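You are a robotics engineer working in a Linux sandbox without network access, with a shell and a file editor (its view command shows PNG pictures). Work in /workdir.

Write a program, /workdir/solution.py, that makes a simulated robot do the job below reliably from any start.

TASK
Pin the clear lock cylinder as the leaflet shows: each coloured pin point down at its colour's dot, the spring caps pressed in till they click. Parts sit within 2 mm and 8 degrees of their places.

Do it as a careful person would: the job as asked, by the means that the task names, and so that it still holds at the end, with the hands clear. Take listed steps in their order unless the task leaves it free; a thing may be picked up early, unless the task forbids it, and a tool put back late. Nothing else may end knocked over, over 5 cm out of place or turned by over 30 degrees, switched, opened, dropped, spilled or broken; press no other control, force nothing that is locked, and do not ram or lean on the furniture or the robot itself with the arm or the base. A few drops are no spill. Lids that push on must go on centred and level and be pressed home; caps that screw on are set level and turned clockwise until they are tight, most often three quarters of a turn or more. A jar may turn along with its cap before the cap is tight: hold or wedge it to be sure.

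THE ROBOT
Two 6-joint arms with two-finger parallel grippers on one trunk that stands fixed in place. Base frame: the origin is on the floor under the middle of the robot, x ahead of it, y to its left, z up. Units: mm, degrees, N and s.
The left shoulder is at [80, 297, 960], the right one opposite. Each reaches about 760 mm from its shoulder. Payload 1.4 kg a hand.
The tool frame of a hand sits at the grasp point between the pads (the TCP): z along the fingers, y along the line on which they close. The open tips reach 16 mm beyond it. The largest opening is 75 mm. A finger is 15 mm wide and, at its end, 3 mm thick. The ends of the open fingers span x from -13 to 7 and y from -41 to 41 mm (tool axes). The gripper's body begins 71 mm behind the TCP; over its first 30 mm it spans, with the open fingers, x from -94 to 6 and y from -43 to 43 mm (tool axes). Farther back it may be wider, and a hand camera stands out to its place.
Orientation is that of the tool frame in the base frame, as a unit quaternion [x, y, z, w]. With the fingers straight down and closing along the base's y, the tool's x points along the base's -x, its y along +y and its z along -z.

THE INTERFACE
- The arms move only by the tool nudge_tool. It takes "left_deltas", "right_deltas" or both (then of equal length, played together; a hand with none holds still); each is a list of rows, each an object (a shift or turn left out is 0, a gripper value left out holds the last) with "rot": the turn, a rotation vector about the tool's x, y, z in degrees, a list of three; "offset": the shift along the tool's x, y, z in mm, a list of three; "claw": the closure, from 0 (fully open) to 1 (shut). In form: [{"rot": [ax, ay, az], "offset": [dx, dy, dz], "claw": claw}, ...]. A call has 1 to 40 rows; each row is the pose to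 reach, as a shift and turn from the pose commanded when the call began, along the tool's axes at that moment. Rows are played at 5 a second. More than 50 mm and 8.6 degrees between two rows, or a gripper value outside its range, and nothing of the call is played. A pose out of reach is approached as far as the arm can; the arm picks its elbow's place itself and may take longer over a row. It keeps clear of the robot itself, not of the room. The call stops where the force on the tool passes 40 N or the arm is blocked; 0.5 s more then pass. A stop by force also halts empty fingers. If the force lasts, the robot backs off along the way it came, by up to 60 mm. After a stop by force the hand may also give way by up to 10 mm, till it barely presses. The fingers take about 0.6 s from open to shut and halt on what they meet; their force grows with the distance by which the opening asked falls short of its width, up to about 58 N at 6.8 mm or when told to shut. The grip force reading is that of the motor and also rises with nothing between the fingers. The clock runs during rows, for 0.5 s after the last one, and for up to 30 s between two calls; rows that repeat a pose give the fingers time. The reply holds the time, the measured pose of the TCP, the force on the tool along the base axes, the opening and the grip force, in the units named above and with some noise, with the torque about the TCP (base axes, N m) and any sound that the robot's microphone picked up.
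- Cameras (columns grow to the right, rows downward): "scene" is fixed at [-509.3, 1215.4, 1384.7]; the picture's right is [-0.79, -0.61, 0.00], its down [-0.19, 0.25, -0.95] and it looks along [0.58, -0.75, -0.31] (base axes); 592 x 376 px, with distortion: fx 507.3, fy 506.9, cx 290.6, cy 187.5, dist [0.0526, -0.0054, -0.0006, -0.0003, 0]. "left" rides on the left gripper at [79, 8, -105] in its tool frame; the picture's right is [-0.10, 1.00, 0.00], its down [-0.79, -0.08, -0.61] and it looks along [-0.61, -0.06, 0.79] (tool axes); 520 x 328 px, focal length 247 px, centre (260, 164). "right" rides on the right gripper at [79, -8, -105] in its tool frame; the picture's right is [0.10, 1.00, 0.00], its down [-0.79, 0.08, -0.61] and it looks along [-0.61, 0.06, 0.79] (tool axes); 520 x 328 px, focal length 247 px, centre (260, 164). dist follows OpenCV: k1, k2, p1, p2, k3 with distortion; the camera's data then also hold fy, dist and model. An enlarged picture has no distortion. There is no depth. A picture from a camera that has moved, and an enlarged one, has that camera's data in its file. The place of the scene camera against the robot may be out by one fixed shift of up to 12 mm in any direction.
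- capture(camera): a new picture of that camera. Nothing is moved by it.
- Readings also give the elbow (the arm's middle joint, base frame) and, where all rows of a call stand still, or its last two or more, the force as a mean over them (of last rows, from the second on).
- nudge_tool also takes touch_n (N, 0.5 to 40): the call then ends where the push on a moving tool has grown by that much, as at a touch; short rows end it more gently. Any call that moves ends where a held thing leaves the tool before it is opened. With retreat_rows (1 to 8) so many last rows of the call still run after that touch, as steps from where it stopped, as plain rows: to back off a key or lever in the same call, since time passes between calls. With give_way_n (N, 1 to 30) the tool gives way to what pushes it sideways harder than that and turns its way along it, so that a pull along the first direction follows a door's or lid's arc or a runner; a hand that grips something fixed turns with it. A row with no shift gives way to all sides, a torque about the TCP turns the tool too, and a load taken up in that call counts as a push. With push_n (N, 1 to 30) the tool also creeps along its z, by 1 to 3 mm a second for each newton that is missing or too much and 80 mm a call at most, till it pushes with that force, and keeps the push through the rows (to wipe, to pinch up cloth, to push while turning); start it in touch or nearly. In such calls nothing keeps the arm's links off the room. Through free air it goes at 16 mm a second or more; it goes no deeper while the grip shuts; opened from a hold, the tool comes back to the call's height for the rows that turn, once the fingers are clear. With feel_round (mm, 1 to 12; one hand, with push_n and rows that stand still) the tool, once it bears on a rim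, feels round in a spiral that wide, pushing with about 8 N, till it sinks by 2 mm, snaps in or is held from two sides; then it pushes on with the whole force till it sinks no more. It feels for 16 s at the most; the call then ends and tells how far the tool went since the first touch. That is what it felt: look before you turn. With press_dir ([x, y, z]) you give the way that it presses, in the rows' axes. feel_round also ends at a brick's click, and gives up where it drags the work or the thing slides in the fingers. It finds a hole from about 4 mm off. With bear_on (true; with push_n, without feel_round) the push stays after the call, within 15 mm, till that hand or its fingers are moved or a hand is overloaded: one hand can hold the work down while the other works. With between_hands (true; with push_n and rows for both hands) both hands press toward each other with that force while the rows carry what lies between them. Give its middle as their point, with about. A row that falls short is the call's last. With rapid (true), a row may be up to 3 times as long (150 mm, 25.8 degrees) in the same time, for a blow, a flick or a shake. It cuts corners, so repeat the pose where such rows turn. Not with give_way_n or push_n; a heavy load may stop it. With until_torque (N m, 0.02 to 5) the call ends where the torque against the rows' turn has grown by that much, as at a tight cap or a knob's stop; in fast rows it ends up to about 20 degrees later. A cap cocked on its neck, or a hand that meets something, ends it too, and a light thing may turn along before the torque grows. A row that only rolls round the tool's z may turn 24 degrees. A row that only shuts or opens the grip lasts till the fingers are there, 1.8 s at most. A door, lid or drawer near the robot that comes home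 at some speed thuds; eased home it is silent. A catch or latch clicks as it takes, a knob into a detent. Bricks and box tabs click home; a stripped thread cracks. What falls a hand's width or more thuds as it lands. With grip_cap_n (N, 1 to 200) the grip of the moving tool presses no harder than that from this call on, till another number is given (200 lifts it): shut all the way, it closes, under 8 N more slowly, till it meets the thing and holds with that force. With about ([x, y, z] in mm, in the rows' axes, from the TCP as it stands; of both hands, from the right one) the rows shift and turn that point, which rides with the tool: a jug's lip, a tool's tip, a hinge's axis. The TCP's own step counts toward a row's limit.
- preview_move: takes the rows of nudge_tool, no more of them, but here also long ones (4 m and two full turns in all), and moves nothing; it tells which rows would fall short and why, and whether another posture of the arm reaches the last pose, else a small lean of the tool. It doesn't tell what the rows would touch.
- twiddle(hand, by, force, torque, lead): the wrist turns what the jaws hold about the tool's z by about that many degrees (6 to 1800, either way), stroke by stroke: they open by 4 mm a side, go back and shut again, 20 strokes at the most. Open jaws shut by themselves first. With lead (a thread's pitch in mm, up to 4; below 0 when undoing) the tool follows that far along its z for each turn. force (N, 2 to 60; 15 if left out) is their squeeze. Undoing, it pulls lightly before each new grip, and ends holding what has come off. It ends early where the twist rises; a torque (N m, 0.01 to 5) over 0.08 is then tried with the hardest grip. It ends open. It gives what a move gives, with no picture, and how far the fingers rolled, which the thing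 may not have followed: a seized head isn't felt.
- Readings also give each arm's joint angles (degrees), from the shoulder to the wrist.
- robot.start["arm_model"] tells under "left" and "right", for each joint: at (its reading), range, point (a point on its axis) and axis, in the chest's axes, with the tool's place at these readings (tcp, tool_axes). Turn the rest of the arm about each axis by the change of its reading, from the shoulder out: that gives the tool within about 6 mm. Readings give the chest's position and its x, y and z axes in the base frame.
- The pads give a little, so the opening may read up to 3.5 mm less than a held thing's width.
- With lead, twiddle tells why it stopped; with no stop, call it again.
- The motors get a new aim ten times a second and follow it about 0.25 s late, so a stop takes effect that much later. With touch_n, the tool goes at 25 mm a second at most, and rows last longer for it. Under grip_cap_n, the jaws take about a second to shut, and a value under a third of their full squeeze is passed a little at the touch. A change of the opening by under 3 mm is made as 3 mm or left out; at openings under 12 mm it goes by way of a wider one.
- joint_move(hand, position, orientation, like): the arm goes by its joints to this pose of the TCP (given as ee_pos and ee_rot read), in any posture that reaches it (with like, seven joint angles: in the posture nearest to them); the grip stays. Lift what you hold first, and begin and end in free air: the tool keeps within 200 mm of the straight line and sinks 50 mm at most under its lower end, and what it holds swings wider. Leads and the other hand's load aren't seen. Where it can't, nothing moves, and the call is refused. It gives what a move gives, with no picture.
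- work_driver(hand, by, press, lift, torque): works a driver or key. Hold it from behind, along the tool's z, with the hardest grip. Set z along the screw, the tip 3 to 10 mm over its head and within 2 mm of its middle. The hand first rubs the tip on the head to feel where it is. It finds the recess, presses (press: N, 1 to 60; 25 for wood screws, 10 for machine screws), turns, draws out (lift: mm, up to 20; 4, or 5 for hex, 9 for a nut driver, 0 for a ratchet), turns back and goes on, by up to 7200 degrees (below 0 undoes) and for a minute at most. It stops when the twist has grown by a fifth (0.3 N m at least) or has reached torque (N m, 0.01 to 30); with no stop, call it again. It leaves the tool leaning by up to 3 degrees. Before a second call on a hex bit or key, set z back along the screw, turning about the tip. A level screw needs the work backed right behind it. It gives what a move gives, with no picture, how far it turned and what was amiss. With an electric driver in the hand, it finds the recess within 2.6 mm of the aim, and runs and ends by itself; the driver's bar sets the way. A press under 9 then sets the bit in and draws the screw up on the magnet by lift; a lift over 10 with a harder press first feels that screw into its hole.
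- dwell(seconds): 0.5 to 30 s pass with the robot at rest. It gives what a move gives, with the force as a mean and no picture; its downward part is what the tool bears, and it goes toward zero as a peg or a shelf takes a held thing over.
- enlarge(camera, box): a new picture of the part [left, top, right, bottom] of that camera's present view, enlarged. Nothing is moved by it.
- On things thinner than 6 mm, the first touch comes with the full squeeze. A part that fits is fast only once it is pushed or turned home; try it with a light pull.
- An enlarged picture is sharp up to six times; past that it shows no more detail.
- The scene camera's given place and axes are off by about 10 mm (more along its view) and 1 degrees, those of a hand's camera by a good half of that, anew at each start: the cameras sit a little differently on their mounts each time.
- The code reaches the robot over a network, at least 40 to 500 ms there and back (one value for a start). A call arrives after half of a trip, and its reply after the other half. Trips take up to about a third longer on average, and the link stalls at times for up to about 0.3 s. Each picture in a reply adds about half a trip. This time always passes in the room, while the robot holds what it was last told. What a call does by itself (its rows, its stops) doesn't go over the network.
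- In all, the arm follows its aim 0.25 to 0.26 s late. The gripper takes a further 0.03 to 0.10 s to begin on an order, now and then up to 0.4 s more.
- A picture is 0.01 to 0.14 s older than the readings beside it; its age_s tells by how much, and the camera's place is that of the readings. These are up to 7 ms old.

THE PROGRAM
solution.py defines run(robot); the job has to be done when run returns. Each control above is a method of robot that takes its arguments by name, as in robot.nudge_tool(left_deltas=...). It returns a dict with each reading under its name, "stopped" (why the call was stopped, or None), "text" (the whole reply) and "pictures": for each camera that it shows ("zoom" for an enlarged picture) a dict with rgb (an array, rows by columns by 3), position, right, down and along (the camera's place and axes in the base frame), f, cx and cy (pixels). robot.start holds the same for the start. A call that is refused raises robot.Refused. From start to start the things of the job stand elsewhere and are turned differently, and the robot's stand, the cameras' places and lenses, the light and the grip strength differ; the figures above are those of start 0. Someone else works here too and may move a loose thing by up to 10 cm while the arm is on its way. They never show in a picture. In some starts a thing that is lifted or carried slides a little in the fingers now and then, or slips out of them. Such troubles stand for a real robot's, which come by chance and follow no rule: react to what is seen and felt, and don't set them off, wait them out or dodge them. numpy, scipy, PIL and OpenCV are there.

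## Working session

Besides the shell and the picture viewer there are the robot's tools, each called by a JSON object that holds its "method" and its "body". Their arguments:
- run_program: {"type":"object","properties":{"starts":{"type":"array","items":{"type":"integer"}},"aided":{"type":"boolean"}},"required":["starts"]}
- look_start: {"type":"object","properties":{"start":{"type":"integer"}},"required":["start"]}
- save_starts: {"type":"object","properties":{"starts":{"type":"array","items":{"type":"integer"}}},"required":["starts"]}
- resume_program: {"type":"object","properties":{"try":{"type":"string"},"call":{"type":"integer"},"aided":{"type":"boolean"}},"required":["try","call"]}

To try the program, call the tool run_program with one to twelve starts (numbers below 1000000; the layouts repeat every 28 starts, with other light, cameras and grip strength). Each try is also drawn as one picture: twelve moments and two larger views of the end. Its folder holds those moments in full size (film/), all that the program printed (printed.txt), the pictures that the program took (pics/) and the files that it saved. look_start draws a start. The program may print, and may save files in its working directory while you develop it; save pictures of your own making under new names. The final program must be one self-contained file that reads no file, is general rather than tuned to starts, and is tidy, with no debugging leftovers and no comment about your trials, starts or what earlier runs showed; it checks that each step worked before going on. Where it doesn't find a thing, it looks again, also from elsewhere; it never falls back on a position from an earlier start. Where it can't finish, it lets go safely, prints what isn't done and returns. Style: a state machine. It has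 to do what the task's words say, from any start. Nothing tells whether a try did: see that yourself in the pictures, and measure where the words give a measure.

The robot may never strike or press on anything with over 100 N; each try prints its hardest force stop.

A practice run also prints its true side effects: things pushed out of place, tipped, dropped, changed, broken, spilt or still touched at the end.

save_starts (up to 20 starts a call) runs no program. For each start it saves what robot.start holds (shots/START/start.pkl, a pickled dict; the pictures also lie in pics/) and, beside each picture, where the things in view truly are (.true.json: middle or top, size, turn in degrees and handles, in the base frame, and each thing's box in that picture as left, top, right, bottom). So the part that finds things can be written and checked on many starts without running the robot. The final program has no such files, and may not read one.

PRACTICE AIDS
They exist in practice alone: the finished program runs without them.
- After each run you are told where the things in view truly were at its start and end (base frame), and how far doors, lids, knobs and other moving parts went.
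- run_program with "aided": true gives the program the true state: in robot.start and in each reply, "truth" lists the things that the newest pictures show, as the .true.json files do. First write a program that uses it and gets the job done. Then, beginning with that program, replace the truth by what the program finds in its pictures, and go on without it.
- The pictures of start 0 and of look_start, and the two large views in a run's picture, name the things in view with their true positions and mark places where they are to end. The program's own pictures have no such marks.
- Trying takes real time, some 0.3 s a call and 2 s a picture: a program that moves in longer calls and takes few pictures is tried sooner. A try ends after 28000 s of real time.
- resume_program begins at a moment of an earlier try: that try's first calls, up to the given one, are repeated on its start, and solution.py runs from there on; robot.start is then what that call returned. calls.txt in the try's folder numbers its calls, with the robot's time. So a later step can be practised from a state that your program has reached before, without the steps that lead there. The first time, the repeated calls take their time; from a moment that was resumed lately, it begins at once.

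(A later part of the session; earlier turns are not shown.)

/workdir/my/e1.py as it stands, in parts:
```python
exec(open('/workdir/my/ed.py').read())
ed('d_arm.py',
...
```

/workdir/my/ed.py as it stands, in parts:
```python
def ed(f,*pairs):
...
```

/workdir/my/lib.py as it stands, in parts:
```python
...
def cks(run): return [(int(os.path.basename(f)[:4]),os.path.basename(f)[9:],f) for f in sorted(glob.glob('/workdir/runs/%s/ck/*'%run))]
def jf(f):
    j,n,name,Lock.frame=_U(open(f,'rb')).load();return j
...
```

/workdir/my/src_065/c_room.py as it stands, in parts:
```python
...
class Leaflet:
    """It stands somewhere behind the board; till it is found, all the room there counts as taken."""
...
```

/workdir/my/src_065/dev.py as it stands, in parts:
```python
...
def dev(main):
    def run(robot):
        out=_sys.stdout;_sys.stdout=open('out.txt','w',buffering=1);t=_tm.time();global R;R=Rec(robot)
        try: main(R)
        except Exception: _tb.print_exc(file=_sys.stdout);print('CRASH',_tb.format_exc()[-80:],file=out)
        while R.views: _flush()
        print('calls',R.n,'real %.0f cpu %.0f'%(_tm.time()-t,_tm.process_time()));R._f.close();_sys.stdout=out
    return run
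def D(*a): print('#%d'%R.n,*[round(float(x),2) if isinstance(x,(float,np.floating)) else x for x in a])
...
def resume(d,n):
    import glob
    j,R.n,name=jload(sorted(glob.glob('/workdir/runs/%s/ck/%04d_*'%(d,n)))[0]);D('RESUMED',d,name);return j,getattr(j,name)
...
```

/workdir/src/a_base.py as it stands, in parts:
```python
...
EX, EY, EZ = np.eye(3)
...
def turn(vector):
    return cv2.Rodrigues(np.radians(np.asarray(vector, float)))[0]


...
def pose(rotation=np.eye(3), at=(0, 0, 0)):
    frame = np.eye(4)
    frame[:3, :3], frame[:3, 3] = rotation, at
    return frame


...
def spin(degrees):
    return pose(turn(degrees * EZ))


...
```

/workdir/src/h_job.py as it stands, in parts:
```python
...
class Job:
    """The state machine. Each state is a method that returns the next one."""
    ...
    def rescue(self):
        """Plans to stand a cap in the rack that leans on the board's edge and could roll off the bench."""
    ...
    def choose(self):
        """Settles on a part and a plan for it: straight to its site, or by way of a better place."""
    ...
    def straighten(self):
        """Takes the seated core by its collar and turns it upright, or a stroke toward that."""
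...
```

```bash
cd /workdir; cat src/dev.py my/lib.py my/b.sh my/final.py ex/short.py ex/full.py my/s.sh; cat src/g_plan.py
```

```text
# ---- development harness (not part of the final program)
import sys as _sys, pickle as _pk, time as _tm, os as _os, traceback as _tb
np.set_printoptions(precision=2,suppress=True,linewidth=220)
cv2.setNumThreads(1)
class Rec:
    def __init__(s,robot):
        s._r=robot;s.start=robot.start;s.Refused=robot.Refused;s.n=0;s.truth=robot.start.get('truth');s._f=open('log.pk','wb');s.t=0;s.views=[];s.TR={};s._v=open('views.pk','wb')
        _pk.dump(('start',{},robot.start),s._f)
    def __getattr__(s,name):
        if name.startswith('_'): raise AttributeError(name)
        def f(**k):
            s.n+=1
            try: r=getattr(s._r,name)(**k)
            except s.Refused as e: print('#%d REFUSED'%s.n,name,e);raise
            s.truth=r.get('truth',s.truth);s.t=r.get('time',s.t)
            for t in r.get('truth') or []: s.TR[t['name'],tuple(t['centre'])]=dict(t,n=s.n)
            _pk.dump((name,k,{**r,'pictures':{}}),s._f)
            if name!='preview_move' and (r['stopped'] or 'short by' in r['text']): print('#%d STOP'%s.n,r['stopped'],[l for l in r['text'].split('\n') if 'short' in l])
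            for l in r['text'].split('\n'):
                if 'sound' in l or 'heard' in l: print('#%d'%s.n,l)
            return r
        return f
def dev(main):
    def run(robot):
        out=_sys.stdout;_sys.stdout=open('out.txt','w',buffering=1);t=_tm.time();global R;R=Rec(robot)
        try: main(R)
        except Exception: _tb.print_exc(file=_sys.stdout);print('CRASH',_tb.format_exc()[-80:],file=out)
        while R.views: _flush()
        print('calls',R.n,'real %.0f cpu %.0f'%(_tm.time()-t,_tm.process_time()));R._f.close();_sys.stdout=out
    return run
def D(*a): print('#%d'%R.n,*[round(float(x),2) if isinstance(x,(float,np.floating)) else x for x in a])
def save(name,obj): _pk.dump(obj,open(name+'.pkl','wb'))
def vd(v): return dict(v.__dict__)
def _st(a): return {k:(vd(v) if k=='wide' else (v.kind,v.frame) if k=='held' and v else v) for k,v in a.__dict__.items() if k not in('robot','other')}
def ckpt(name,arms,extra=None): save('ck_'+name,([_st(a) for a in arms],extra,R.n));D('CKPT',name)
def restore(path):
    st,extra,R.n=_pk.load(open(path,'rb'));arms=[]
    for d in st:
        a=Arm.__new__(Arm);a.__dict__.update(d);a.robot=R;w=View.__new__(View);w.__dict__.update(d['wide']);a.wide=w;a.__dict__.pop('droop',None);a.held=None if d['held'] is None else Part(*d['held']);a.note(a.reply);arms.append(a)
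    arms[0].other,arms[1].other=arms[::-1]
    return arms,extra
def draw(name,views,parts):
    ims=[]
    for v in views:
        im=v.rgb[:,:,::-1].copy()
        for p in parts:
            P=apply(p.frame,p.edges(apply(inv(p.frame),v.eye))[:,0]);px=v.project(P)
            for q in px[v.shows(px)]: cv2.circle(im,tuple(np.rint(q*16).astype(int).tolist()),10,(0,255,0),-1,cv2.LINE_AA,4)
        ims.append(im[::-1,::-1])
    cv2.imwrite('d_%03d_%s.jpg'%(R.n,name),np.hstack(ims))
_vo=Arm.view_of
def _view_of(self,picture):
    v=_vo(self,picture);R.views.append((R.n,self.name,self.gap,v))
    while len(R.views)>8: _flush()
    return v
def _flush():
    n,name,gap,v=R.views.pop(0);d=vd(v);d.update(n=n,arm=name,gap=gap,rgb=cv2.imencode('.png',v.rgb,[cv2.IMWRITE_PNG_COMPRESSION,1])[1],free=cv2.imencode('.png',v.free)[1]);_pk.dump(d,R._v);R._v.flush()
Arm.view_of=_view_of
_fc=fit_camera;_M=[0]
def fit_camera(*a,**k):
    r=_fc(*a,**k);_M[0]=r[2];return r
_loc=Arm.locate
def _locate(self,*a,**k):
    b=self.tool();ok=_loc(self,*a,**k);D('  loc',self.name,'OK' if ok else 'FAIL',_M[0],-self.miss(b,(0,0,10))[:3].round(1),'lock',np.r_[(Lock.to_kit(LOCK_MIDDLE)-LOCK_MIDDLE)[:2],turn_of(Lock.frame)[2]].round(1));return ok
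Arm.locate=_locate
# ---- job logging and checkpoints
import io as _io
class _P(_pk.Pickler):
    def persistent_id(s,o):
        if isinstance(o,Rec): return 'R'
        if isinstance(o,type) and globals().get(o.__name__) is o and o.__name__ in('Arm','View','Part','Site','Grip','Stand','Plan','Job'): return o.__name__
class _U(_pk.Unpickler):
    def persistent_load(s,i): return globals().get(i)
def jload(path):
    j,n,name,Lock.frame=_U(open(path,'rb')).load()
    return j,n,name
def resume(d,n):
    import glob
    j,R.n,name=jload(sorted(glob.glob('/workdir/runs/%s/ck/%04d_*'%(d,n)))[0]);D('RESUMED',d,name);return j,getattr(j,name)
def _pd(p): return '%s(%.1f,%.1f,%.1f %s)'%(p.kind,*p.middle,'h%d t%d'%(heading(p.axis),angle(p.axis,EZ)) if p.small else turn_of(p.frame[:3,:3]@ALONG_BORE.T).round(1))
def _state(name):
    f=getattr(Job,name)
    def g(self):
        _os.makedirs('ck',exist_ok=True);R.k=R.__dict__.get('k',0)+1
        with open('ck/%04d_%03d_%s'%(R.n,R.k,name),'wb') as o: _P(o).dump((self,R.n,name,Lock.frame))
        D('==',name,'t=%.0f'%R.t);r=f(self)
        if name in('choose','rescue') and r==self.approach:
            p=self.plan;D('PLAN',_pd(self.part),p.arm.name,p.site.name,p.site.hole,'cost',p.cost,p.grip.cost,p.pick.cost,'w',p.grip.width,p.pick.gap,'z',p.grip.frame[:3,2].round(2),p.arm.solve(p.pick.tool).round())
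        if name=='survey': D('LOOSE',dict(self.missing()),' '.join(map(_pd,self.loose)))
        if name=='read_dots': D(self.dots)
        return r
    g.__name__=name;setattr(Job,name,g)
for _n in 'swing wake survey read_dots rescue choose approach grasp carry lay_down slide_in push_home check_seat drop_in press inspect recover finish straighten tamp shove'.split():
    if hasattr(Job,_n): _state(_n)
_bf=best_fit
def best_fit(part,fit,guesses,good):
    S=[]
    def f(*a):
        r=fit(*a);S.append(r[1]);return r
    p,sh=_bf(part,f,guesses,good);D('  fit',sh,'(%.2f %d)'%(S[0],len(S)),_pd(p),'d',(p.middle-part.middle).round(1),turn_of(inv(part.frame)@p.frame).round(1));return p,sh
_sil=seen_in_lock
def seen_in_lock(part,views):
    f=Part.fit;S=[]
    def g(*a,**k):
        r=f(*a,**k);S.append(r);return r
    Part.fit=g;r=_sil(part,views);Part.fit=f;D('  inlock',r,S[0][1],_pd(S[0][0]));return r
_cf=confirm
def confirm(part,views,rods):
    p=_cf(part,views,rods);draw('pre_'+part.kind+('' if p else '_FAIL'),views,[p or part])
    if p and p.small: D('  discord',discord(views,p.kind,p.middle[None],p.axis))
    return p
_fh=fit_in_hand
def fit_in_hand(held,tool,views,*a):
    p=_fh(held,tool,views,*a);draw('hand_'+held.kind+('' if p else '_FAIL'),views,[Part(held.kind,tool@(p or held).frame)]);return p
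def _mv(name):
    f=getattr(Arm,name)
    def g(self,*a,**k):
        r=f(self,*a,**k)
        if self.knows_fingers:
            if self.held: p=self.load();w=('tip',p.tip.round(1),(np.degrees(p.axis[:2]) if p.small else turn_of(p.frame[:3,:3]@ALONG_BORE.T)).round(1))
            else: w=('pad',apply(self.tool(),(0,0,12)).round(1))
            if name in('trim','glide') and not self.held: w+=('miss',self.miss(a[0],(0,0,12)).round(1))
            D('   ',name,*w,'F',self.reply[self.name+'_ft_force'],'gap',self.gap)
        return r
    setattr(Arm,name,g)
for _n in('glide','trim','lean','grip'): _mv(_n)
_dc=dot_colours
def dot_colours(v):
    r=_dc(v);D('dots',r);return r
_fl=find_leaflet
def find_leaflet(v):
    r=_fl(v);D('leaflet',None if r is None else (r[:2,3],turn_of(r)[2].round()));return r
_sel=select
def select(c,wanted,known,least):
    r=_sel(c,wanted,known,least);D('SELECT',dict(wanted),least,' '.join('%s%d'%(p.kind[:3],100*s) for s,p in sorted(c,key=lambda e:-e[0]) if p in r));return r
import sys,os,pickle,glob,json,time
sys.path.insert(0,'/workdir/my')
from mont import mont
for _f in sorted(glob.glob('/workdir/src/[a-h]_*.py')):
    exec(compile(open(_f).read(),_f,'exec'))
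np.set_printoptions(precision=2,suppress=True,linewidth=220)
def mkview(d):
    v=View.__new__(View);v.__dict__.update(d);return v
def load(p): return pickle.load(open(p,'rb'))
def canvas(v,s=2): return cv2.resize(v.rgb[:,:,::-1].copy(),None,fx=s,fy=s,interpolation=cv2.INTER_CUBIC)
def dots(im,px,s=2,col=(0,255,0),r=1):
    for p in px:
        if np.abs(p).max()<1e4: cv2.circle(im,tuple(np.rint(((p+.5)*s-.5)*16).astype(int).tolist()),int(r*16),col,-1,cv2.LINE_AA,4)
def show(ims,cols,name='a'): cv2.imwrite('/workdir/my/%s.png'%name,mont(ims,cols))
def logs(d):
    f=open(d+'/log.pk','rb');o=[]
    while True:
        try:o.append(pickle.load(f))
        except Exception:return o
def ortho(views,o,u,w,ur,wr,s=4,step=10,gam=1):
    U,W=np.meshgrid(np.arange(ur[0],ur[1],1/s),np.arange(wr[1],wr[0],-1/s));P=np.array(o)+U[...,None]*u+W[...,None]*w
    im=np.zeros((*U.shape,3),np.uint8)
    for v in views:
        px=v.project(P);m=v.shows(px,0);im[m]=sample(v.rgb,px)[m][:,::-1]
    im=(255*(im/255.)**gam).astype(np.uint8)
    for a in range(-500,500,step):
        for b in range(-500,500,step):
            if ur[0]<=a<ur[1] and wr[0]<b<=wr[1]: cv2.drawMarker(im,(int((a-ur[0])*s),int((wr[1]-b)*s)),(255,255,0),0,4)
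        if ur[0]<=a<ur[1]: cv2.putText(im,str(a),(int((a-ur[0])*s)-8,10),0,.33,(255,100,0))
        if wr[0]<a<=wr[1]: cv2.putText(im,str(a),(0,int((wr[1]-a)*s)+3),0,.33,(255,100,0))
    return im
def overlay(v,parts,s=1,r=.7):
    im=canvas(v,s)
    for p in parts:
        rows=p.edges(apply(inv(p.frame),v.eye));P=apply(p.frame,rows[:,0]);P=P[~behind(P,v.eye,SCREENS)];dots(im,v.project(P),s,r=r)
    return im
def moves(d):
    Lg=logs(d);rb=type('R',(),dict(start=Lg[0][2]));A={n:Arm(rb,n) for n in('left','right')};out=dict(left=[],right=[])
    for i,(name,k,r) in enumerate(Lg):
        if name=='joint_move': a=A[k['hand']];a.aim=a.q;a.note(r)
        if name=='nudge_tool':
            for h,a in A.items():
                if h+'_deltas' in k:
                    aims=np.array([a.aim]+[inverse(forward(a.aim)@pose(turn(w['rot']),w['offset'])) for w in k[h+'_deltas']]);q0=a.q;a.aim=aims[-1];a.note(r)
                    out[h].append(dict(n=i,aims=aims,q0=q0,q=a.q,r=r))
    return out
def getarms(path):
    st,extra,n=load(path);arms=[]
    for d in st:
        a=Arm.__new__(Arm);a.__dict__.update(d);a.wide=mkview(d['wide']);a.__dict__.pop('droop',None);a.sounds='';a.shunned=[];a.held=None if d['held'] is None else Part(*d['held']);a.note(a.reply);arms.append(a)
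    arms[0].other,arms[1].other=arms[::-1]
    for a in arms: a.robot=type('R',(),dict(start=load('/workdir/shots/0/start.pkl')))
    return arms,extra
def views(d,lo=0,hi=1e9):
    f=open(d+'/views.pk','rb');o=[]
    while True:
        try:x=pickle.load(f)
        except Exception:return o
        if x['n']>hi: return o
        if x['n']>=lo: x['rgb']=cv2.imdecode(x['rgb'],1);x['free']=cv2.imdecode(x['free'],0);o.append(mkview(x))
def survey(k):
    d='/workdir/sur/%d'%k
    c='/workdir/sur/c%d.pkl'%k
    if not os.path.exists(c):
        pickle.dump([v.__dict__ for v in views(d) if v.size[0]>1000],open(c,'wb'))
    V=[mkview(x) for x in load(c)]
    return V,truth(k)
def truth(k):
    T={}
    for t in load('/workdir/sur/%d/ck_sur.pkl'%k)[1]: T[t['name'],tuple(t['centre'])]=t
    for f in glob.glob('/workdir/shots/%d/pics/*.true.json'%k)+glob.glob('/workdir/shots/%d/*.true.json'%k):
        J=json.load(open(f));J=J if isinstance(J,list) else J.get('things',[])
        for t in J:
            if 'centre' in t and not any(t['name']==n and norm(np.subtract(c,t['centre']))<4 for n,c in T): T[t['name'],tuple(t['centre'])]=t
    T=list(T.values());key=[t for t in T if 'giant' in t['name']][0]
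    o=np.array([key['centre'][0]-82,key['centre'][1]+181,740])
    kind=lambda n:{'cylinder':'core','giant':'key','spring':'cap'}.get(n.split()[0],n.split()[0])
    return [dict(t,at=np.array(t['centre'])-o,kind=kind(t['name'])) for t in T]
def crop(v,P,span=50,n=100):
    w=unit(P-v.eye);r=unit(np.cross(w,EZ) if abs(w[2])<.999 else EX);d=np.cross(w,r)
    g=(np.arange(n)-n/2+.5)*span/n;G=P+g[None,:,None]*r+g[:,None,None]*d
    return sample(v.rgb,v.project(G))[:,:,::-1].copy()
def world(k):
    arms,_=getarms('/workdir/sur/%d/ck_sur.pkl'%k)
    P=[Part(kind,f) for s,kind,f in load('/workdir/sur/w%d.pkl'%k)]
    if k==11:
        P=[p for p in P if norm(p.middle-(-171,62,12))>5]+[Part.at('cap',(-163,58,15),unit([-.75,.5,-.41]))]
    return arms,P
class _U(pickle.Unpickler):
    def persistent_load(s,i): return globals().get(i)
def jl(run,n,name=''):
    j,n,name,Lock.frame=_U(open(sorted(glob.glob('/workdir/runs/%s/ck/%04d_*%s'%(run,n,name)))[0],'rb')).load();return j
def cks(run): return [(int(os.path.basename(f)[:4]),os.path.basename(f)[9:],f) for f in sorted(glob.glob('/workdir/runs/%s/ck/*'%run))]
def jf(f):
    j,n,name,Lock.frame=_U(open(f,'rb')).load();return j
def overlay(v,parts,s=1,r=.7):
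    im=canvas(v,s)
    for p in parts:
        rows=p.edges(apply(inv(p.frame),v.eye));P=apply(p.frame,rows[:,0]);px=v.project(P[~screened(P,v.eye)]);dots(im,px[v.shows(px)],s,r=r)
    return im
#!/bin/bash
# b.sh ex/file.py ... : builds a development solution.py
cd /workdir
( for f in src/[a-h]_*.py src/dev.py "$@"; do cat $f; echo; echo; done ) > solution.py && python3 -m py_compile solution.py
import glob
files=sorted(glob.glob('/workdir/src/[a-h]_*.py'))+['/workdir/src/z_run.py']
open('/workdir/solution.py','w').write('\n\n\n'.join(open(f).read().strip('\n') for f in files)+'\n')
MOST_TIME = 700
@dev
def run(robot):
    j=Job(robot);j.run(j.wake)
@dev
def run(robot):
    j=Job(robot);j.run(j.wake)
#!/bin/bash
for d in /workdir/runs/$1_start*; do echo "== $(basename $d) $(tail -1 $d/out.txt)"; awk '/^#[0-9]+/{n=$1} /Setback|Not done|pinned|STOP|REFUSED|Error|heard: [^s]/{print n, substr($0,1,150)}' $d/out.txt; done
# ---------------------------------------------------------------- choosing grips and viewpoints

Grip = collections.namedtuple('Grip', 'frame width cost deeper', defaults=[0])      # deeper: mm pressed down
Stand = collections.namedtuple('Stand', 'cost tool gap')
Plan = collections.namedtuple('Plan', 'cost arm grip pick site')
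EASY, HOPELESS = 14, 70                     # costs of plans


def pinch(axes, on_part, on_pads):
    """The tool's pose that brings a point between the pads to a point of the part."""
    return pose(axes, np.subtract(on_part, axes @ on_pads))


def core_grips():
    for tilt, lean in itertools.product(range(0, 60, 10), range(-40, 41, 8)):
        for way, z, width, cost in ((90, 140, 56, 5), (90, 144, 56, 7), (90, 104, 49.4, 0),
                                    (90, 85, 49.4, 0), (-90, 75, 49.4, 0)):
            yield Grip(pinch(ALONG_BORE.T @ attitude(way, tilt, lean), z * EZ, (-3, 0, 2)), width,
                       cost + abs(tilt - 35) / 20 + abs(lean) / 20)


def key_grips():
    """Aslant over the bow, one finger on the key's shoulder; a fallen key any way, by the very fingertips."""
    shoulder = np.array([0, 12.3, KEY_SHOULDER])
    for slant, tilt, shallow in itertools.product((30, 35, 40), range(15, 55, 5), range(4)):
        axes = ALONG_BORE.T @ attitude(0, tilt, slant)
        width = (shoulder - BOW) @ axes[:, 1] + BOW_R
        yield Grip(pinch(axes, shoulder, (-1, width / 2, 9 + shallow)), width, 2 + 2 * shallow + abs(tilt - 25) / 20)
    beyond = norm(shoulder - BOW) - BOW_R
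    for slant, tilt in itertools.product((27.6, -27.6, 152.4, -152.4), range(-180, 180, 5)):
< truncated lines 282-299 >
...4)):
        yield Grip(pinch(attitude(0, tilt, lean), z * EZ, (1, aside, 9 + shallow)), across, cost + shallow)
    if kind != 'cap':
        # A leaning hand reaches farthest, but its upper finger needs a deep hold.
        for tilt, side, lean, down in itertools.product(range(30, 61, 5), (-1, 1), (20, 30, 35, 40), (4, 6)):
            yield Grip(pinch(attitude(0, tilt, side * lean), (top - down) * EZ, (1, 0, 9)), width + 4,
                       lean / 2 + 2 * (6 - down))


@functools.cache
def grips(kind):
    """The ways to hold a part, as tool poses in its frame."""
    return list(core_grips() if kind == 'core' else key_grips() if kind == 'key' else small_grips(kind))


@functools.cache
def settled_grips(kind):
    """The same ways, as they are once the pads have turned the part square."""
    return [grip._replace(frame=inv(squared(Part(kind, inv(grip.frame))).frame)) for grip in grips(kind)]


class Site:
    """Where a part is taken or let go: its poses there (one will do), and the way in and out."""

    def __init__(self, name, frames, approach, costs=0, hole=None):
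        self.name, self.frames, self.approach = name, np.array(frames), np.array(approach)
        self.costs, self.hole = np.array(costs), hole
        self.stands = {}

    def tools(self, arm, holds):
        """The tool's poses, and what they cost, for each of a stack of holds on the part."""
        tools, costs = self.frames @ holds[:, None], self.costs
        if self.name == 'hole':
            sink = sink_of(holds)[:, None]
            tools[..., 2, 3] -= sink
            costs = costs + np.where(sink > 5, (10 - sink)**2 / 3, np.inf)
        return tools, costs + posture_cost(arm, tools, self.approach)

    def stand(self, arm, grip, rods):
        """The best pose and opening of the hand here, for one grip."""
        key = arm, grip.frame.tobytes()
        if key not in self.stands:
            (tools,), (costs,) = self.tools(arm, grip.frame[None])
            self.stands[key] = best_stand(tools, costs, self.approach, grip.width, rods)
        return self.stands[key]

    def release(self, arm, grip, rods):
        """The stand for letting go; a little above the mat where the fingertips would touch it first."""
        for height in (0, 2, 4, 7, 12) if self.name == 'mat' else (0,):
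            raised = Site(self.name, shifted(self.frames, height * EZ), self.approach, self.costs)
            stand = raised.stand(arm, grip, rods)
            if stand.tool is not None:
                return stand
        raise Trouble(f'the {arm.held.kind} cannot be put in place as it is held')


def mouth_of(hole):
    """The mouth of a chamber or, counting on from those, of a hole in the caps' rack."""
    if hole < len(CHAMBERS):
        return Lock.to_kit((LOCK_X, CHAMBERS[hole], LOCK_TOP))
    return np.array([*RACK[hole - len(CHAMBERS)], RACK_Z], float)


def seat_of(kind, short=0):
    """The pose of core or key when it is so many millimetres short of home."""
    return Lock.frame @ pose(ALONG_BORE, SEATED[kind] - short * EY)


def hole_site(hole):
    return Site('hole', shifted(SPINS, mouth_of(hole)), 24 * EZ, hole=hole)


def bore_site(kind, roll=0):
    """Core and key are carried in only so far; the fingers push them the rest of the way."""
    shorts = dict(core=(50, 68), key=(6, 14))[kind]
    return Site('bore', [seat_of(kind, short) @ spin(roll) for short in shorts],
                (TRAVEL[kind] + 14 - shorts[0]) * seat_of(kind)[:3, 2], (0, 1))


def site_of(part):
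    """The place where a part is; a driver may be taken by either end."""
    if not part.small:
        return Site('mat', [part.frame], 45 * EZ)
    ways = [part] + [part.reversed()] * (part.kind == 'driver')
    return Site('mat', np.vstack([way.frame @ SPINS for way in ways]), 30 * EZ)


def free_places(kind, rods, count, rng):
    """Poses in which a part could lie on the mat with room all round it, its grips facing up."""
    spots = rng.uniform((BOARD[0] + 45, BOARD[2] + 45, 0), (BOARD[1] - 45, BOARD[3] - 45, 0), (3000, 3))
    middles, axes = resting(kind, spots, rng.uniform(-np.pi, np.pi, len(spots)), 0)
    length, radius = (KEY_LENGTH, 20) if kind == 'key' else PROFILES[kind][-1]
    line = middles[:, None] + np.linspace(-.5, .5, 7)[:, None] * length * axes[:, None]
    line[..., 2] = MAT_Z + radius + 8
    room = clearance(np.dstack([line, np.zeros(line.shape[:2])]), rods, FIXTURES[:-1], far=50)
    free = (room > radius + 12) & (terrain(line) == MAT_Z).all(1)
    rolls = dict(core=[0], key=[-90, 90]).get(kind, [-90])
    return np.array([Part.at(kind, *place).frame @ spin(roll)
                     for place in zip(middles[free], axes[free][:count]) for roll in rolls]).reshape(-1, 4, 4)


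def stood_up(frames):
    """Upright poses on the mat in place of lying ones."""
    return np.array([pose(at=(*frame[:2, 3], MAT_Z)) for frame in frames]).reshape(-1, 4, 4)


def leg_costs(arms, ways, frames, site):
    """For each of some poses on the mat, the least that the postures cost between there and a site."""
    holds, stops = np.array([grip.frame for grip in ways]), Site('mat', frames, 45 * EZ)
    return np.min([stops.tools(arm, holds)[1] + site.tools(arm, holds)[1].min(1, keepdims=True)
                   for arm in arms], (0, 1))


def edge_site(arms, rods, rng):
    """Places to stand a fallen key on edge, best where the usual grip can take it on to the lock."""
    keys = [Part('key', frame) for _ in range(8) for frame in free_places('key', rods, 40, rng)[::2]]
    frames = np.reshape([pose(turn((heading(key.axis) + 90) * EZ), (*key.middle[:2], MAT_Z)) for key in keys],
                        (-1, 4, 4)) @ ON_EDGE @ pose(at=-KEY_LENGTH / 2 * EZ)
    costs = leg_costs(arms, [grip for grip in grips('key') if grip.cost < 3], frames, bore_site('key'))
    return Site('mat', frames, 45 * EZ, np.minimum(costs**2 / 3, 28))


def refuge(arms, kind, rods, rng):
    """Where a held part can be put down on the mat: lying, a pin also on end, the key also on edge."""
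    frames = free_places(kind, rods, 200 if kind == 'core' else 30, rng)
    if kind == 'key':
        frames = np.vstack([frames, edge_site(arms, rods, rng).frames])
    elif kind != 'core':
        frames = np.vstack([frame @ SPINS[::3] for frame in (*frames, *stood_up(frames))])
    return Site('mat', frames, 40 * EZ)


def reach_of(grip):
    """How far a small part that stands upright reaches below the fingers."""
    balls = carried(grip, hand_balls(0)[:16])
    return (balls[..., 2] - balls[..., 3]).min(-1)


def sink_of(grip):
    """How deep into a hole the part is taken before it is let go."""
    return np.minimum(reach_of(grip) - 1.5, 10)


def posture_cost(arm, tools, approach):
    """For a stack of poses, each reached by a straight approach: infinite where out of reach."""
    body = hand_balls(0)[-24:]
    lowest = (tools[..., 2, :3] @ body[:, :3].T - body[:, 3]).min(-1) + tools[..., 2, 3]
    cost = np.where((lowest > -1) & (joint_room(arm.solve(backed(tools, approach[2]))) > 0), 0, np.inf)
    for share in (0, 1):
        q = arm.solve(shifted(tools, share * approach))
        room = np.minimum(joint_room(q), np.nan_to_num(q[..., 2] - 22) / 2)
        cost = cost + np.where(room > 3, np.maximum(14 - room, 0)**2 / 30
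                               + (q[..., 0] / 62)**8 + (q[..., 4] / 40)**2 + (q[..., 5] / 90)**2, np.inf)
    for tool in arm.shunned:
        alike = np.interp((tools * tool)[..., :3, :3].sum((-1, -2)), (2.7, 3), (0, 1))
        cost = cost + 10 * alike * (norm((tools - tool)[..., :3, 3]) < 45)
    return cost


def backed(tools, height):
    """Poses drawn back upward in the pads' own plane, so that the fingers clear what is between them."""
    tools = tools.copy()
    tools[..., :3, 3] += height * unit(EZ - tools[..., 2:3, 1] * tools[..., :3, 1])
    return tools


def opened(tools, by):
    """Poses raised so that the lower finger, opened by so much, is no lower than when shut."""
    tools = tools.copy()
    tools[..., 2, 3] += by / 2 * np.abs(tools[..., 2, 1])
    return tools


def best_stand(tools, costs, approach, width, rods):
    """The cheapest of the tool's poses once crowding is counted, with the opening to use.

    What lies right under the fingertips crowds them less than what stands beside them.
    """
    hopeful = np.argsort(costs)[:min(40, np.isfinite(costs).sum())]
    best = Stand(np.inf, None, None)
    for spare, extra in ((10, 0), (6, 3)) if width else ((0, 0),):
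        if len(hopeful) and costs.min() + extra < best.cost:
            gap, there = min(width + spare, FULL_GAP), opened(tools[hopeful], spare * (width < 45))
            sweep = np.array([shifted(there, share * approach) for share in (0, .3, 1)]
                             + [backed(there, height) for height in (3, .4 * approach[2], approach[2])])
            lowest, *others = clearance(carried(sweep, hand_balls(gap)), rods, far=6)
            room = np.min([np.maximum(lowest, 2.5 * lowest), *others], 0)
            total = costs[hopeful] + extra + np.interp(room, (-.81, -.8, .5, 1.5, 3, 5), (1e9, 40, 13, 6, 2, 0))
            if total.min() < min(best.cost, 1e3):
                best = Stand(total.min(), tools[hopeful[total.argmin()]], gap)
    return best


def best_plan(arms, kind, source, target, rods, limit):
    """The cheapest way to take a part from site to site, if there is one under the limit."""
    def postures(site, ways):
        holds = np.array([grip.frame for grip in ways])
        return np.array([site.tools(arm, holds)[1].min(1, initial=np.inf) for arm in arms])

    taken, settled, best = grips(kind), settled_grips(kind), None
    first, second = postures(source, taken), postures(target, settled)
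    least = first + second + [grip.cost for grip in taken]
    for which, k in zip(*np.unravel_index(np.argsort(least, None), least.shape)):
        if least[which, k] >= limit - .5:
            break
        arm, grip = arms[which], taken[k]
        pick = source.stand(arm, grip, rods)
        if grip.cost + pick.cost + second[which, k] < limit:
            cost = grip.cost + pick.cost + target.stand(arm, settled[k], rods).cost
            if cost < limit:
                best, limit = Plan(cost, arm, grip, pick, target), cost
    return best


def relay_plan(arms, kind, source, target, rods, limit, rng):
    """A plan to lay a part down where it can be taken better; its cost is that of both legs."""
    best = None
    for attempt in range(20 if kind == 'key' else 100):
        places = free_places(kind, rods, 4 + 80 // (1 + attempt), rng)
        if kind == 'key':
            places = places[leg_costs(arms, grips(kind), places, source) < EASY]
        stops = Site('mat', stood_up(places) if kind == 'driver' and attempt % 4 < 2 else places, source.approach)
        onward = best_plan([arms[attempt % 2]], kind, stops, target, rods, min(limit, 55 if kind == 'key' else 25))
        if onward:
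            stop = site_of(Part(kind, onward.pick.tool @ inv(onward.grip.frame)))
            first = best_plan(arms, kind, source, stop, rods, limit - onward.cost)
            if first:
                limit = first.cost + onward.cost
                best = first._replace(cost=limit)
        if best and best.cost < 3 * attempt + 12:
            break
    return best


def best_touch(arms, point, approach, rods):
    """An arm, a tool pose and a point of the shut fingers with which to press on a point."""
    if approach[2]:
        pad, choices = (4.5, 0, FINGER_TIP), itertools.product(range(-60, 61, 10), range(5, 50, 5), [0])
    else:
        pad, choices = (-1, 4, 8), itertools.product((-15, 0, 15), range(0, 55, 5), range(0, 30, 5))
    choices = np.array(list(choices))
    tools = np.array([pinch(attitude(*choice), point, pad) for choice in choices])
    stands = {arm: best_stand(tools, posture_cost(arm, tools, approach) + np.abs(choices) @ (.02, .15, .05),
                              approach, 0, rods) for arm in arms}
    arm = min(arms, key=lambda arm: stands[arm].cost + 3 * (arm is not arms[0]))
    if stands[arm].tool is None:
        raise Trouble('no hand can press there')
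    return arm, stands[arm].tool, np.array(pad)


@functools.cache
def glances():
    """Tool axes, each with a direction in the picture's free half and a share of the distance."""
    draws = np.random.default_rng(0).uniform((-170, -30, -45, -.6, -.42, .9),
                                             (170, 80, 45, .6, -.2, 1.5), (5000, 6))
    return (np.array([attitude(*draw[:3]) for draw in draws]),
            unit(np.c_[draws[:, 3:5], np.ones(len(draws))]), draws[:, 5])


def viewpoint(arm, point, distance, fault, rods, room=18):
    """Joint readings from which the camera sees a point; fault(eyes) rates the camera's places."""
    axes, sights, shares = glances()
    eyes = point - np.einsum('nij,nj->ni', axes @ arm.lens[:3, :3], sights) * shares[:, None] * distance
    tools = np.tile(np.eye(4), (len(axes), 1, 1))
    tools[:, :3, :3], tools[:, :3, 3] = axes, eyes - axes @ arm.lens[:3, 3]
    q = arm.solve(tools)
    cost = fault(eyes) + 20 * shares + np.abs(q - arm.q).max(1) / 12 + (q[:, 4] / 25)**2
    fit = (joint_room(q) > 5) & (q[:, 2] > 35) & (q[:, 2] < 150) & (tools[:, 2, 3] > 70)
    order = np.nonzero(fit)[0][np.argsort(cost[fit])]
    for some in np.array_split(order, 1 + len(order) // 40) if len(order) else []:
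        free = clearance(carried(tools[some], hand_balls(arm.gap)), rods, far=room + 1) > room
        if free.any():
            return q[some[free.argmax()]]
    raise Trouble(f'the {arm.name} camera finds no place to look from')


def vantages(arms, spots, weights, count, rng):
    """Arms and joint readings from which, taken together, the spots are seen best from above."""
    options = []
    for arm in arms:
        draws = rng.uniform((-140, -30, -20, -230, -480), (140, 15, 20, 100, 510), (3000, 5))
        tools = np.array([pose(attitude(*draw[:3]), (*draw[3:], 180)) for draw in draws])
        tools = tools[clearance(carried(tools, hand_balls(0)), boxes=()) > 25]
        q = arm.solve(tools)
        view = copy.deepcopy(arm.wide)
        view.hide([apply(inv(arm.lens), hull) for hull in hand_hulls(0, 4)])
        for k in np.nonzero((joint_room(q) > 5) & (q[:, 2] > 40) & (q[:, 2] < 140))[0]:
            view.camera = tools[k] @ arm.lens
            seen = view.shows(view.project(spots), 15) & ~screened(spots, view.eye, [RACK_BLOCK])
            options.append((arm, q[k], view.eye, seen * unit(view.eye - spots)[:, 2]**4))
    chosen = []
    for _ in range(count):
        best = max(options, key=lambda option: weights @ option[3])
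        weights = weights * (1 - .6 * best[3])
        options = [option for option in options if norm(option[2] - best[2]) > 90]
        chosen.append(best)
    return [option[:2] for option in sorted(chosen, key=lambda o: (o[0].name, o[1][5] > 0, o[2][1]))]
```

```bash
cd /workdir; export OMP_NUM_THREADS=1 OPENBLAS_NUM_THREADS=1
cat > my/tb.py <<'E'
exec(open('/workdir/my/lib.py').read())
seen={}
for d in sorted(glob.glob('/workdir/runs/0[3-6]*/ck'))[::-1]:
    run=d.split('/')[-2];lay=int(run.split('start')[1])%28
    if lay in seen: continue
    for n,name,f in cks(run):
        if name in('rescue',):
            try: j=jf(f)
            except Exception as e: break
            if any(p.kind=='core' for p in j.loose) and j.dots: seen[lay]=f
            break
for lay,f in sorted(seen.items()):
    o=[]
    for b in(0,1):
        j=jf(f);Leaflet.frame=pose(at=(206,32,0));j.roll=np.inf
        if not b: j.berth=lambda:[]
        r=j.rescue();o.append('%s %d %.1f'%(j.plan.arm.name,j.plan.site.hole,j.plan.cost) if r==j.approach else '-')
    core=[p for p in j.loose if p.kind=='core'][0];f0=core.frame@spin(-core.roll);c=[]
    for roll in(-29,29,60,180):
        core.frame=f0@spin(roll);t=time.time()
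        try: j.choose();c.append('%s %.0f'%(j.plan.site.name,j.plan.cost))
        except Trouble as e: c.append(str(e));j.loose.append(core)
    print(lay,f.split('/')[3],o,c,flush=True)
E
timeout 550 python3 my/tb.py; sed -n 285,315p src/h_job.py
```

```text
0 037_start112 ['-', '-'] ['bore 3', 'bore 4', 'bore 5', 'no core is found within reach']
1 041_start141 ['left 8 17.4', 'left 8 17.4'] ['mat 15', 'mat 34', 'no core is found within reach', 'no core is found within reach']
2 038_start114 ['-', '-'] ['bore 4', 'bore 9', 'bore 10', 'no core is found within reach']
3 044_start1039 ['-', '-'] ['bore 6', 'mat 9', 'bore 7', 'no core is found within reach']
4 037_start116 ['-', '-'] ['bore 9', 'bore 15', 'no core is found within reach', 'no core is found within reach']
5 038_start117 ['right 8 3.6', 'right 8 3.6'] ['bore 7', 'bore 8', 'bore 10', 'no core is found within reach']
6 037_start118 ['-', '-'] ['bore 8', 'bore 7', 'bore 9', 'no core is found within reach']
7 038_start119 ['-', '-'] ['bore 8', 'mat 11', 'bore 22', 'no core is found within reach']
8 038_start120 ['-', '-'] ['bore 10', 'mat 38', 'no core is found within reach', 'no core is found within reach']
9 049_start2025 ['left 7 2.1', 'left 7 2.1'] ['bore 6', 'bore 6', 'bore 11', 'no core is found within reach']
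10 044_start1046 ['right 11 2.8', 'right 11 2.8'] ['mat 17', 'mat 18', 'no core is found within reach', 'no core is found within reach']
11 038_start123 ['right 9 2.8', 'right 9 2.8'] ['bore 9', 'bore 11', 'bore 15', 'no core is found within reach']
12 045_start1020 ['-', '-'] ['bore 7', 'bore 7', 'bore 13', 'no core is found within reach']
13 041_start153 ['-', '-'] ['bore 7', 'bore 8', 'bore 13', 'no core is found within reach']
14 044_start1022 ['-', '-'] ['bore 7', 'bore 9', 'bore 11', 'no core is found within reach']
15 041_start155 ['left 6 2.1', 'left 6 2.1'] ['bore 9', 'mat 8', 'bore 14', 'no core is found within reach']
16 044_start1024 ['-', '-'] ['bore 5', 'bore 14', 'bore 15', 'no core is found within reach']
17 041_start157 ['-', '-'] ['mat 17', 'mat 18', 'no core is found within reach', 'no core is found within reach']
18 044_start1026 ['-', '-'] ['mat 23', 'no core is found within reach', 'no core is found within reach', 'no core is found within reach']
19 041_start159 ['right 11 2.6', 'right 10 2.7'] ['bore 10', 'mat 16', 'bore 13', 'no core is found within reach']
20 041_start160 ['-', '-'] ['bore 9', 'mat 22', 'bore 14', 'no core is found within reach']
21 045_start1029 ['right 11 16.0', 'right 11 16.0'] ['bore 7', 'bore 7', 'bore 11', 'no core is found within reach']
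22 066_start3046 ['right 6 11.9', 'right 6 11.9'] ['bore 7', 'bore 7', 'bore 11', 'no core is found within reach']
23 041_start163 ['-', '-'] ['bore 10', 'mat 17', 'bore 12', 'no core is found within reach']
24 041_start164 ['right 9 3.3', 'right 9 3.3'] ['bore 11', 'mat 17', 'no core is found within reach', 'no core is found within reach']
25 044_start1033 ['-', '-'] ['bore 5', 'bore 12', 'bore 11', 'no core is found within reach']
26 041_start166 ['-', '-'] ['bore 9', 'bore 21', 'bore 14', 'no core is found within reach']
27 044_start1035 ['-', '-'] ['bore 5', 'bore 14', 'bore 10', 'no core is found within reach']
        if around[2, 3] > self.goal[2, 3] + .7 or grip.deeper:
            arm.glide(shifted(self.goal, -grip.deeper * EZ))
        held = Part(part.kind, inv(arm.tool()) @ self.goal @ inv(grip.frame))
        arm.grip(0)
        if not max(grip.width - 7, 2) < arm.gap < grip.width + 2:
            arm.grip(self.plan.pick.gap)
            raise Trouble(f'the fingers missed the {part.kind}')
        self.loose.remove(part)
        arm.held, self.site = squared(held), self.plan.site
        width = arm.gap
        arm.glide(shifted(self.goal, site_of(part).approach), 6)
        if part.small and arm.gap < width - 2:
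            arm.glide(shifted(self.goal, 2 * EZ), 6)
            self.gap, self.last_seen = self.plan.pick.gap, part.middle
            self.let_go(above)
            raise Trouble(f'the {part.kind} slid in the fingers and was put back')
        return self.carry

    def gauge(self):
        """Finds how the held part sits in the fingers, and by how much that has changed."""
        arm, before = self.arm, self.arm.held
        if self.site.name == 'hole':
            self.watch(arm, (mouth_of(self.site.hole), 70))
        else:
            self.watch(arm)
        views = [arm.close_up(*sight) for sight in sights_of(arm.load())]
        found = fit_in_hand(before, arm.tool(), views)
        if found is None and self.site.name != 'mat':
            raise Trouble(f'the {before.kind} is not seen in the fingers')
        arm.held = found or before
        return angle(arm.held.axis, before.axis) + norm(arm.held.middle - before.middle)
```

```bash
cd /workdir; ls runs/066_start3046/ck | head -60; grep -v "loc \|  fit\|glide\|trim\|discord" runs/066_start3046/out.txt | head -90
```

```text
0000_001_wake
0046_002_survey
0114_003_read_dots
0117_004_rescue
0117_005_approach
0127_006_grasp
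0134_007_carry
0139_008_drop_in
0149_009_rescue
0149_010_approach
0152_011_grasp
0160_012_carry
0164_013_drop_in
0171_014_rescue
0171_015_choose
0171_016_approach
0175_017_grasp
0178_018_carry
0182_019_slide_in
0192_020_push_home
0197_021_check_seat
0200_022_choose
0200_023_approach
0204_024_grasp
0210_025_carry
0214_026_slide_in
0232_027_push_home
0237_028_check_seat
0240_029_choose
0240_030_approach
0243_031_grasp
0249_032_carry
0253_033_drop_in
0261_034_choose
0261_035_approach
0264_036_grasp
0268_037_carry
0272_038_drop_in
0280_039_choose
0280_040_approach
0283_041_grasp
0286_042_carry
0290_043_drop_in
0298_044_choose
0298_045_approach
0302_046_grasp
0309_047_carry
0313_048_drop_in
0322_049_choose
0322_050_approach
0326_051_grasp
0330_052_carry
0334_053_drop_in
0340_054_choose
0340_055_approach
0344_056_grasp
0349_057_carry
0353_058_drop_in
0361_059_inspect
0365_060_survey
#0 == wake t=0
#46 == survey t=89
#114 leaflet (array([206.,  32.]), np.float64(-8.0))
#114 SELECT {'core': 1, 'key': 1, 'driver': 6, 'cap': 6, 'red': 1, 'yellow': 1, 'green': 1, 'orange': 1, 'blue': 1, 'purple': 1} 0.2 cap56 key54 blu54 yel52 pur50 red49 gre49 dri48 cap48 dri46 dri46 dri44 dri43 ora43 cap40 cap40 dri40 cor38 cap37 cap30
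#114 LOOSE {} cap(-122.0,-7.9,30.8 h-41 t0) cap(-121.9,76.2,30.7 h-75 t0) key(82.2,-181.6,45.0 [ 0.4 -0.2  0.1]) blue(-30.9,215.0,26.7 h87 t0) yellow(-145.2,277.1,22.3 h26 t0) purple(-60.2,185.3,28.5 h-36 t0) red(-113.0,389.1,9.5 h113 t0) green(-156.0,174.0,23.7 h115 t0) driver(70.2,369.1,10.2 h-116 t0) cap(-85.8,-62.3,18.2 h-85 t84) driver(-1.9,205.0,21.2 h-162 t0) driver(34.1,321.0,21.0 h127 t0) cap(-171.2,-108.9,12.6 h-129 t105) driver(25.0,185.0,21.2 h-45 t0) cap(-167.4,46.8,13.8 h-148 t112) driver(111.1,200.0,21.2 h-40 t0) orange(-19.9,356.3,14.0 h67 t0) driver(83.1,185.1,21.2 h-49 t0) core(-11.6,-258.5,37.8 [ -1.7   0.6 -66.1]) cap(-79.8,147.3,18.2 h-68 t84)
#114 == read_dots t=171
#117 dots (('green', 'purple', 'orange', 'red', 'yellow', 'blue'), np.float64(0.48115577610971305))
#117 ('green', 'purple', 'orange', 'red', 'yellow', 'blue')
#117 == rescue t=206
#117 PLAN cap(-171.2,-108.9,12.6 h-129 t105) right hole 6 cost 11.9 3.8 8.0 w 16 26 z [ 0.94  0.   -0.34] [-25.  33. 146.   5.  38. 105.]
#117 == approach t=206
#127 == grasp t=222
#133     grip pad [-179.  -119.2    8.5] F [-1.2, 1.1, 1.9] gap 14.5
#134 == carry t=240
#139 == drop_in t=250
#145     lean tip [-123.6  117.8   33. ] [0.4 0.2] F [0.1, 1.5, -0.3] gap 14.5
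#146     lean tip [-123.3  117.2   32.6] [0.6 0.3] F [-0.6, -0.3, -2.0] gap 14.5
#148     grip pad [-124.2  117.7   56.4] F [0.7, 0.7, 0.3] gap 26.4
#149 == rescue t=274
#149 PLAN cap(-167.4,46.8,13.8 h-148 t112) right hole 8 cost 13.15 5.6 0.24 w 16 26 z [-0.91  0.   -0.42] [ 36.  25. 157. -46.  -3.   2.]
#149 == approach t=274
#152 == grasp t=278
#159     grip pad [-177.8   42.5    9. ] F [0.4, 0.6, -0.8] gap 14.3
#160 == carry t=292
#164 == drop_in t=300
#168     lean tip [-123.6   35.3   29.5] [ 0.6 -1.5] F [0.3, -1.1, -0.4] gap 14.3
#170     grip pad [-123.    33.2   56.6] F [0.2, -1.3, 1.0] gap 26.2
#171 == rescue t=318
#171 == choose t=318
#171 PLAN core(-11.6,-258.5,37.8 [ -1.7   0.6 -66.1]) right bore None cost 4.86 0.75 0.61 w 49.4 59.4 z [ 0.   -0.94 -0.34] [-18.  41.  96.  32.  13. -41.]
#171 == approach t=318
#175 == grasp t=326
#177     grip pad [ -39.  -270.6   26.3] F [-0.7, 0.7, 2.0] gap 48.5
#178 == carry t=334
#182 == slide_in t=338
#186     lean tip [ -5.1 -17.5  59. ] [ 0.5 -0.2  0.1] F [1.2, 0.5, -5.1] gap 48.5
#191     grip pad [ -4.7 -70.7  46.7] F [-2.8, 0.4, -0.2] gap 59.5
#192 == push_home t=361
#193     grip pad [ -4.5 -86.3  97.8] F [1.2, 0.2, -0.8] gap 0.0
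#196     lean pad [ -9.2 -45.5  70.2] F [1.9, 0.5, 0.1] gap 0.0
#197 == check_seat t=378
#200 == choose t=382
#200 PLAN key(82.2,-181.6,45.0 [ 0.4 -0.2  0.1]) right bore None cost 8.51 2.25 1.88 w 63.65 73.65 z [ 0.5  -0.75 -0.43] [-22.  63.  60.  38.  38.  -7.]
#200 == approach t=382
#204 == grasp t=386
#209     grip pad [  83.1 -244.7   39.8] F [-0.3, -0.8, 1.4] gap 61.5
#210 == carry t=398
#214 == slide_in t=401
#220     lean tip [ -4.1 -41.4  57.6] [-0.6 -0.2 -0.3] F [0.2, -2.5, -1.9] gap 61.5
#221     lean tip [ -3.9 -41.3  57.8] [-0.7 -0.3 -0.3] F [-1.5, -1.5, -1.4] gap 61.5
#222     lean tip [ -3.8 -41.3  58. ] [-0.7 -0.3 -0.3] F [0.6, -1.9, -1.8] gap 61.5
#223     lean tip [ -6.6 -31.8  64.2] [ 0.9 -0.1  0.4] F [1.7, -1.5, -1.1] gap 61.5
#231     grip pad [ -5.6 -78.6  54.4] F [0.6, -2.0, -0.2] gap 73.4
#232 == push_home t=442
#233     grip pad [ -34.4 -100.8   93.7] F [2.4, 1.2, -0.4] gap 0.0
#236     lean pad [  -8.9 -104.3   47.4] F [-5.1, -0.6, 0.1] gap 0.0
#237 == check_seat t=455
#240 == choose t=459
#240 PLAN blue(-30.9,215.0,26.7 h87 t0) right hole 5 cost 0.08 0.0 0.07 w 12 22 z [ 0.42  0.   -0.91] [41. 61. 58. 39.  1. -0.]
#240 == approach t=459
#243 == grasp t=465
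#248     grip pad [-29.2 215.2  34.5] F [-1.6, -0.8, 0.4] gap 10.4
#249 == carry t=476
#253 == drop_in t=480
#258     lean tip [ -5.9  -4.5 123.1] [0.1 0.1] F [-2.3, -0.4, -0.6] gap 10.4
#260     grip pad [ -4.9  -4.8 142.8] F [0.6, 1.4, 1.0] gap 22.3
#261 == choose t=497
#261 PLAN yellow(-145.2,277.1,22.3 h26 t0) right hole 4 cost 2.82 0.8 0.65 w 12 22 z [ 0.42  0.   -0.91] [54. 54. 74. 31.  5. -7.]
#261 == approach t=497
#264 == grasp t=501
#267     grip pad [-144.1  278.6   27.3] F [-0.1, -0.4, 2.7] gap 10.4
#268 == carry t=510
#272 == drop_in t=514
#277     lean tip [ -5.8  13.  124.4] [0.1 0.1] F [-1.4, -0.5, 0.7] gap 10.4
#279     grip pad [ -4.2  13.7 137.6] F [1.6, 1.7, -0.2] gap 22.3
#280 == choose t=530
#280 PLAN purple(-60.2,185.3,28.5 h-36 t0) right hole 1 cost 0.07 0.0 0.06 w 12 22 z [ 0.42  0.   -0.91] [40. 50. 78. 30.  2. -1.]
#280 == approach t=530
#283 == grasp t=535
#285     grip pad [-59.  186.   36.9] F [0.1, -1.8, 2.7] gap 10.4
#286 == carry t=542
#290 == drop_in t=545
#295     lean tip [ -5.3  66.7 124.3] [ 0.1 -0.1] F [-1.9, -0.6, -0.3] gap 10.4
#297     grip pad [ -4.6  66.8 145.4] F [1.0, 0.8, 0.6] gap 22.4
#298 == choose t=562
#298 PLAN red(-113.0,389.1,9.5 h113 t0) left hole 3 cost 6.09 3.8 0.0 w 12 22 z [ 0.64  0.   -0.77] [-10.  20. 150. -29.   1.  -4.]
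#298 == approach t=562
#302 == grasp t=571
#308     grip pad [-108.9  389.    15.9] F [1.7, -0.9, 1.0] gap 10.4
#309 == carry t=583
```

```bash
cd /workdir; python3 - <<'E'
exec(open('my/ed.py').read())
ed('dev.py' if False else '/workdir/src/dev.py',"        if name=='read_dots': D(self.dots)\n","        if name=='read_dots': D(self.dots)\n        if name=='check_seat': D('ROLL',self.roll)\n")
E
cat my/ed.py; grep -n "ROLL" src/dev.py
cat > ex/roll.py <<'E'
_ch=Job.choose
def _choose(self):
    return self.finish if 'key' in self.seated else _ch(self)
Job.choose=_choose
@dev
def run(robot):
    j,s=resume('066_start3046',200)
    Leaflet.frame=pose(turn(-8*EZ),(206,32,0))
    for k in range(3):
        j.roll=25;j.straighten()
    j.roll=np.inf
    j.run(j.check_seat)
E
my/b.sh ex/roll.py; sed -n 425,470p src/f_find.py; grep -n "class Leaflet" -A8 src/*.py
```

```text
def ed(f,*pairs):
    f='/workdir/src/'+f if '/' not in f else f
    s=open(f).read()
    for a,b in zip(pairs[::2],pairs[1::2]):
        if isinstance(a,tuple):
            i=s.index(a[0]);j=len(s) if a[1] is None else s.index(a[1],i);s=s[:i]+b+s[j:]
        else:
            assert s.count(a)==1,(f,s.count(a),a)
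            s=s.replace(a,b)
    open(f,'w').write(s)
91:        if name=='check_seat': D('ROLL',self.roll)

    usual = fit(part, 1.5)
    if usual[1] > good:
        return usual
    results = [fit(guess, 2.5) for guess in guesses]
    for kept in (5, 3, 2):
        results += [fit(found, 1.5) for found, _ in sorted(results, key=merit)[-kept:]]
    best = max(results, key=merit)
    return best if merit(best) > merit(usual) + .04 else usual


def rolled(core, views, hidden=screened):
    """The core, turned about its axis if the views clearly show its keyway and mark elsewhere."""
    fits = [Part('core', frame).fit(views, np.diag([.3, .3, .3, .05, .05, 4])**2, hidden=hidden)
            for frame in core.frame @ SPINS]
    best, share = max(fits, key=lambda fit: fit[1])
    return best if share > fits[0][1] + .05 else core


def confirm(part, views, rods):
    """The part as close-ups show it near the place where it is thought to be, or None."""
    def hidden(points, eye):
        return screened(points, eye) | behind_rods(points, eye, rods)

    def fit(guess, shift):
        ways = [guess] + [guess.reversed()] * (part.kind in PIN_LENGTH)
        return max((refit(way, views, shift, hidden) for way in ways), key=lambda result: result[1])

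    middle, yaws = pose(at=part.middle), (-12, 12) if part.small and abs(part.axis[2]) < .98 else ()
    steps = [(*turn(a * EZ) @ (far, 0, 0), 0, 0, yaw)
             for far, yaw in [(4, 0), (8, 0), *[(4, yaw) for yaw in yaws]] for a in range(0, 360, 60)]
    found, share = best_fit(part, fit, [part.moved(middle @ twist(step) @ inv(middle)) for step in steps], .72)
    if part.kind == 'core':
        found = rolled(found, views, hidden)
    off_colour = part.kind in PIN_LENGTH and discord(views, part.kind, found.middle[None], found.axis) > .25
    return found if share > .5 and not off_colour else None


def fit_in_hand(held, tool, views):
    """A held part's pose in the tool's frame, or None; it may have slid and turned between the pads."""
    def fit(guess, shift):
        rock = shift if held.kind == 'key' else 1
        axes, doubt = np.kron(np.eye(2), guess.frame[:3, :3]), np.diag([shift, .6, shift, rock, 4, rock])
        found, share = guess.moved(tool).fit(views, axes.T @ doubt**2 @ axes, apply(inv(guess.frame), 9 * EZ))
        return found.moved(inv(tool)), share

src/c_room.py:76:class Leaflet:
src/c_room.py-77-    """It stands somewhere behind the board; till it is found, all the room there counts as taken."""
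src/c_room.py-78-
src/c_room.py-79-    FACE, HALF_WIDTH, MARGIN = unit([-.9, 0, .43]), 210, 18
src/c_room.py-80-    frame = None
src/c_room.py-81-
src/c_room.py-82-    @classmethod
src/c_room.py-83-    def distance(cls, points):
src/c_room.py-84-        room = (points - (BOARD[1] + 12) * EX) @ cls.FACE
```

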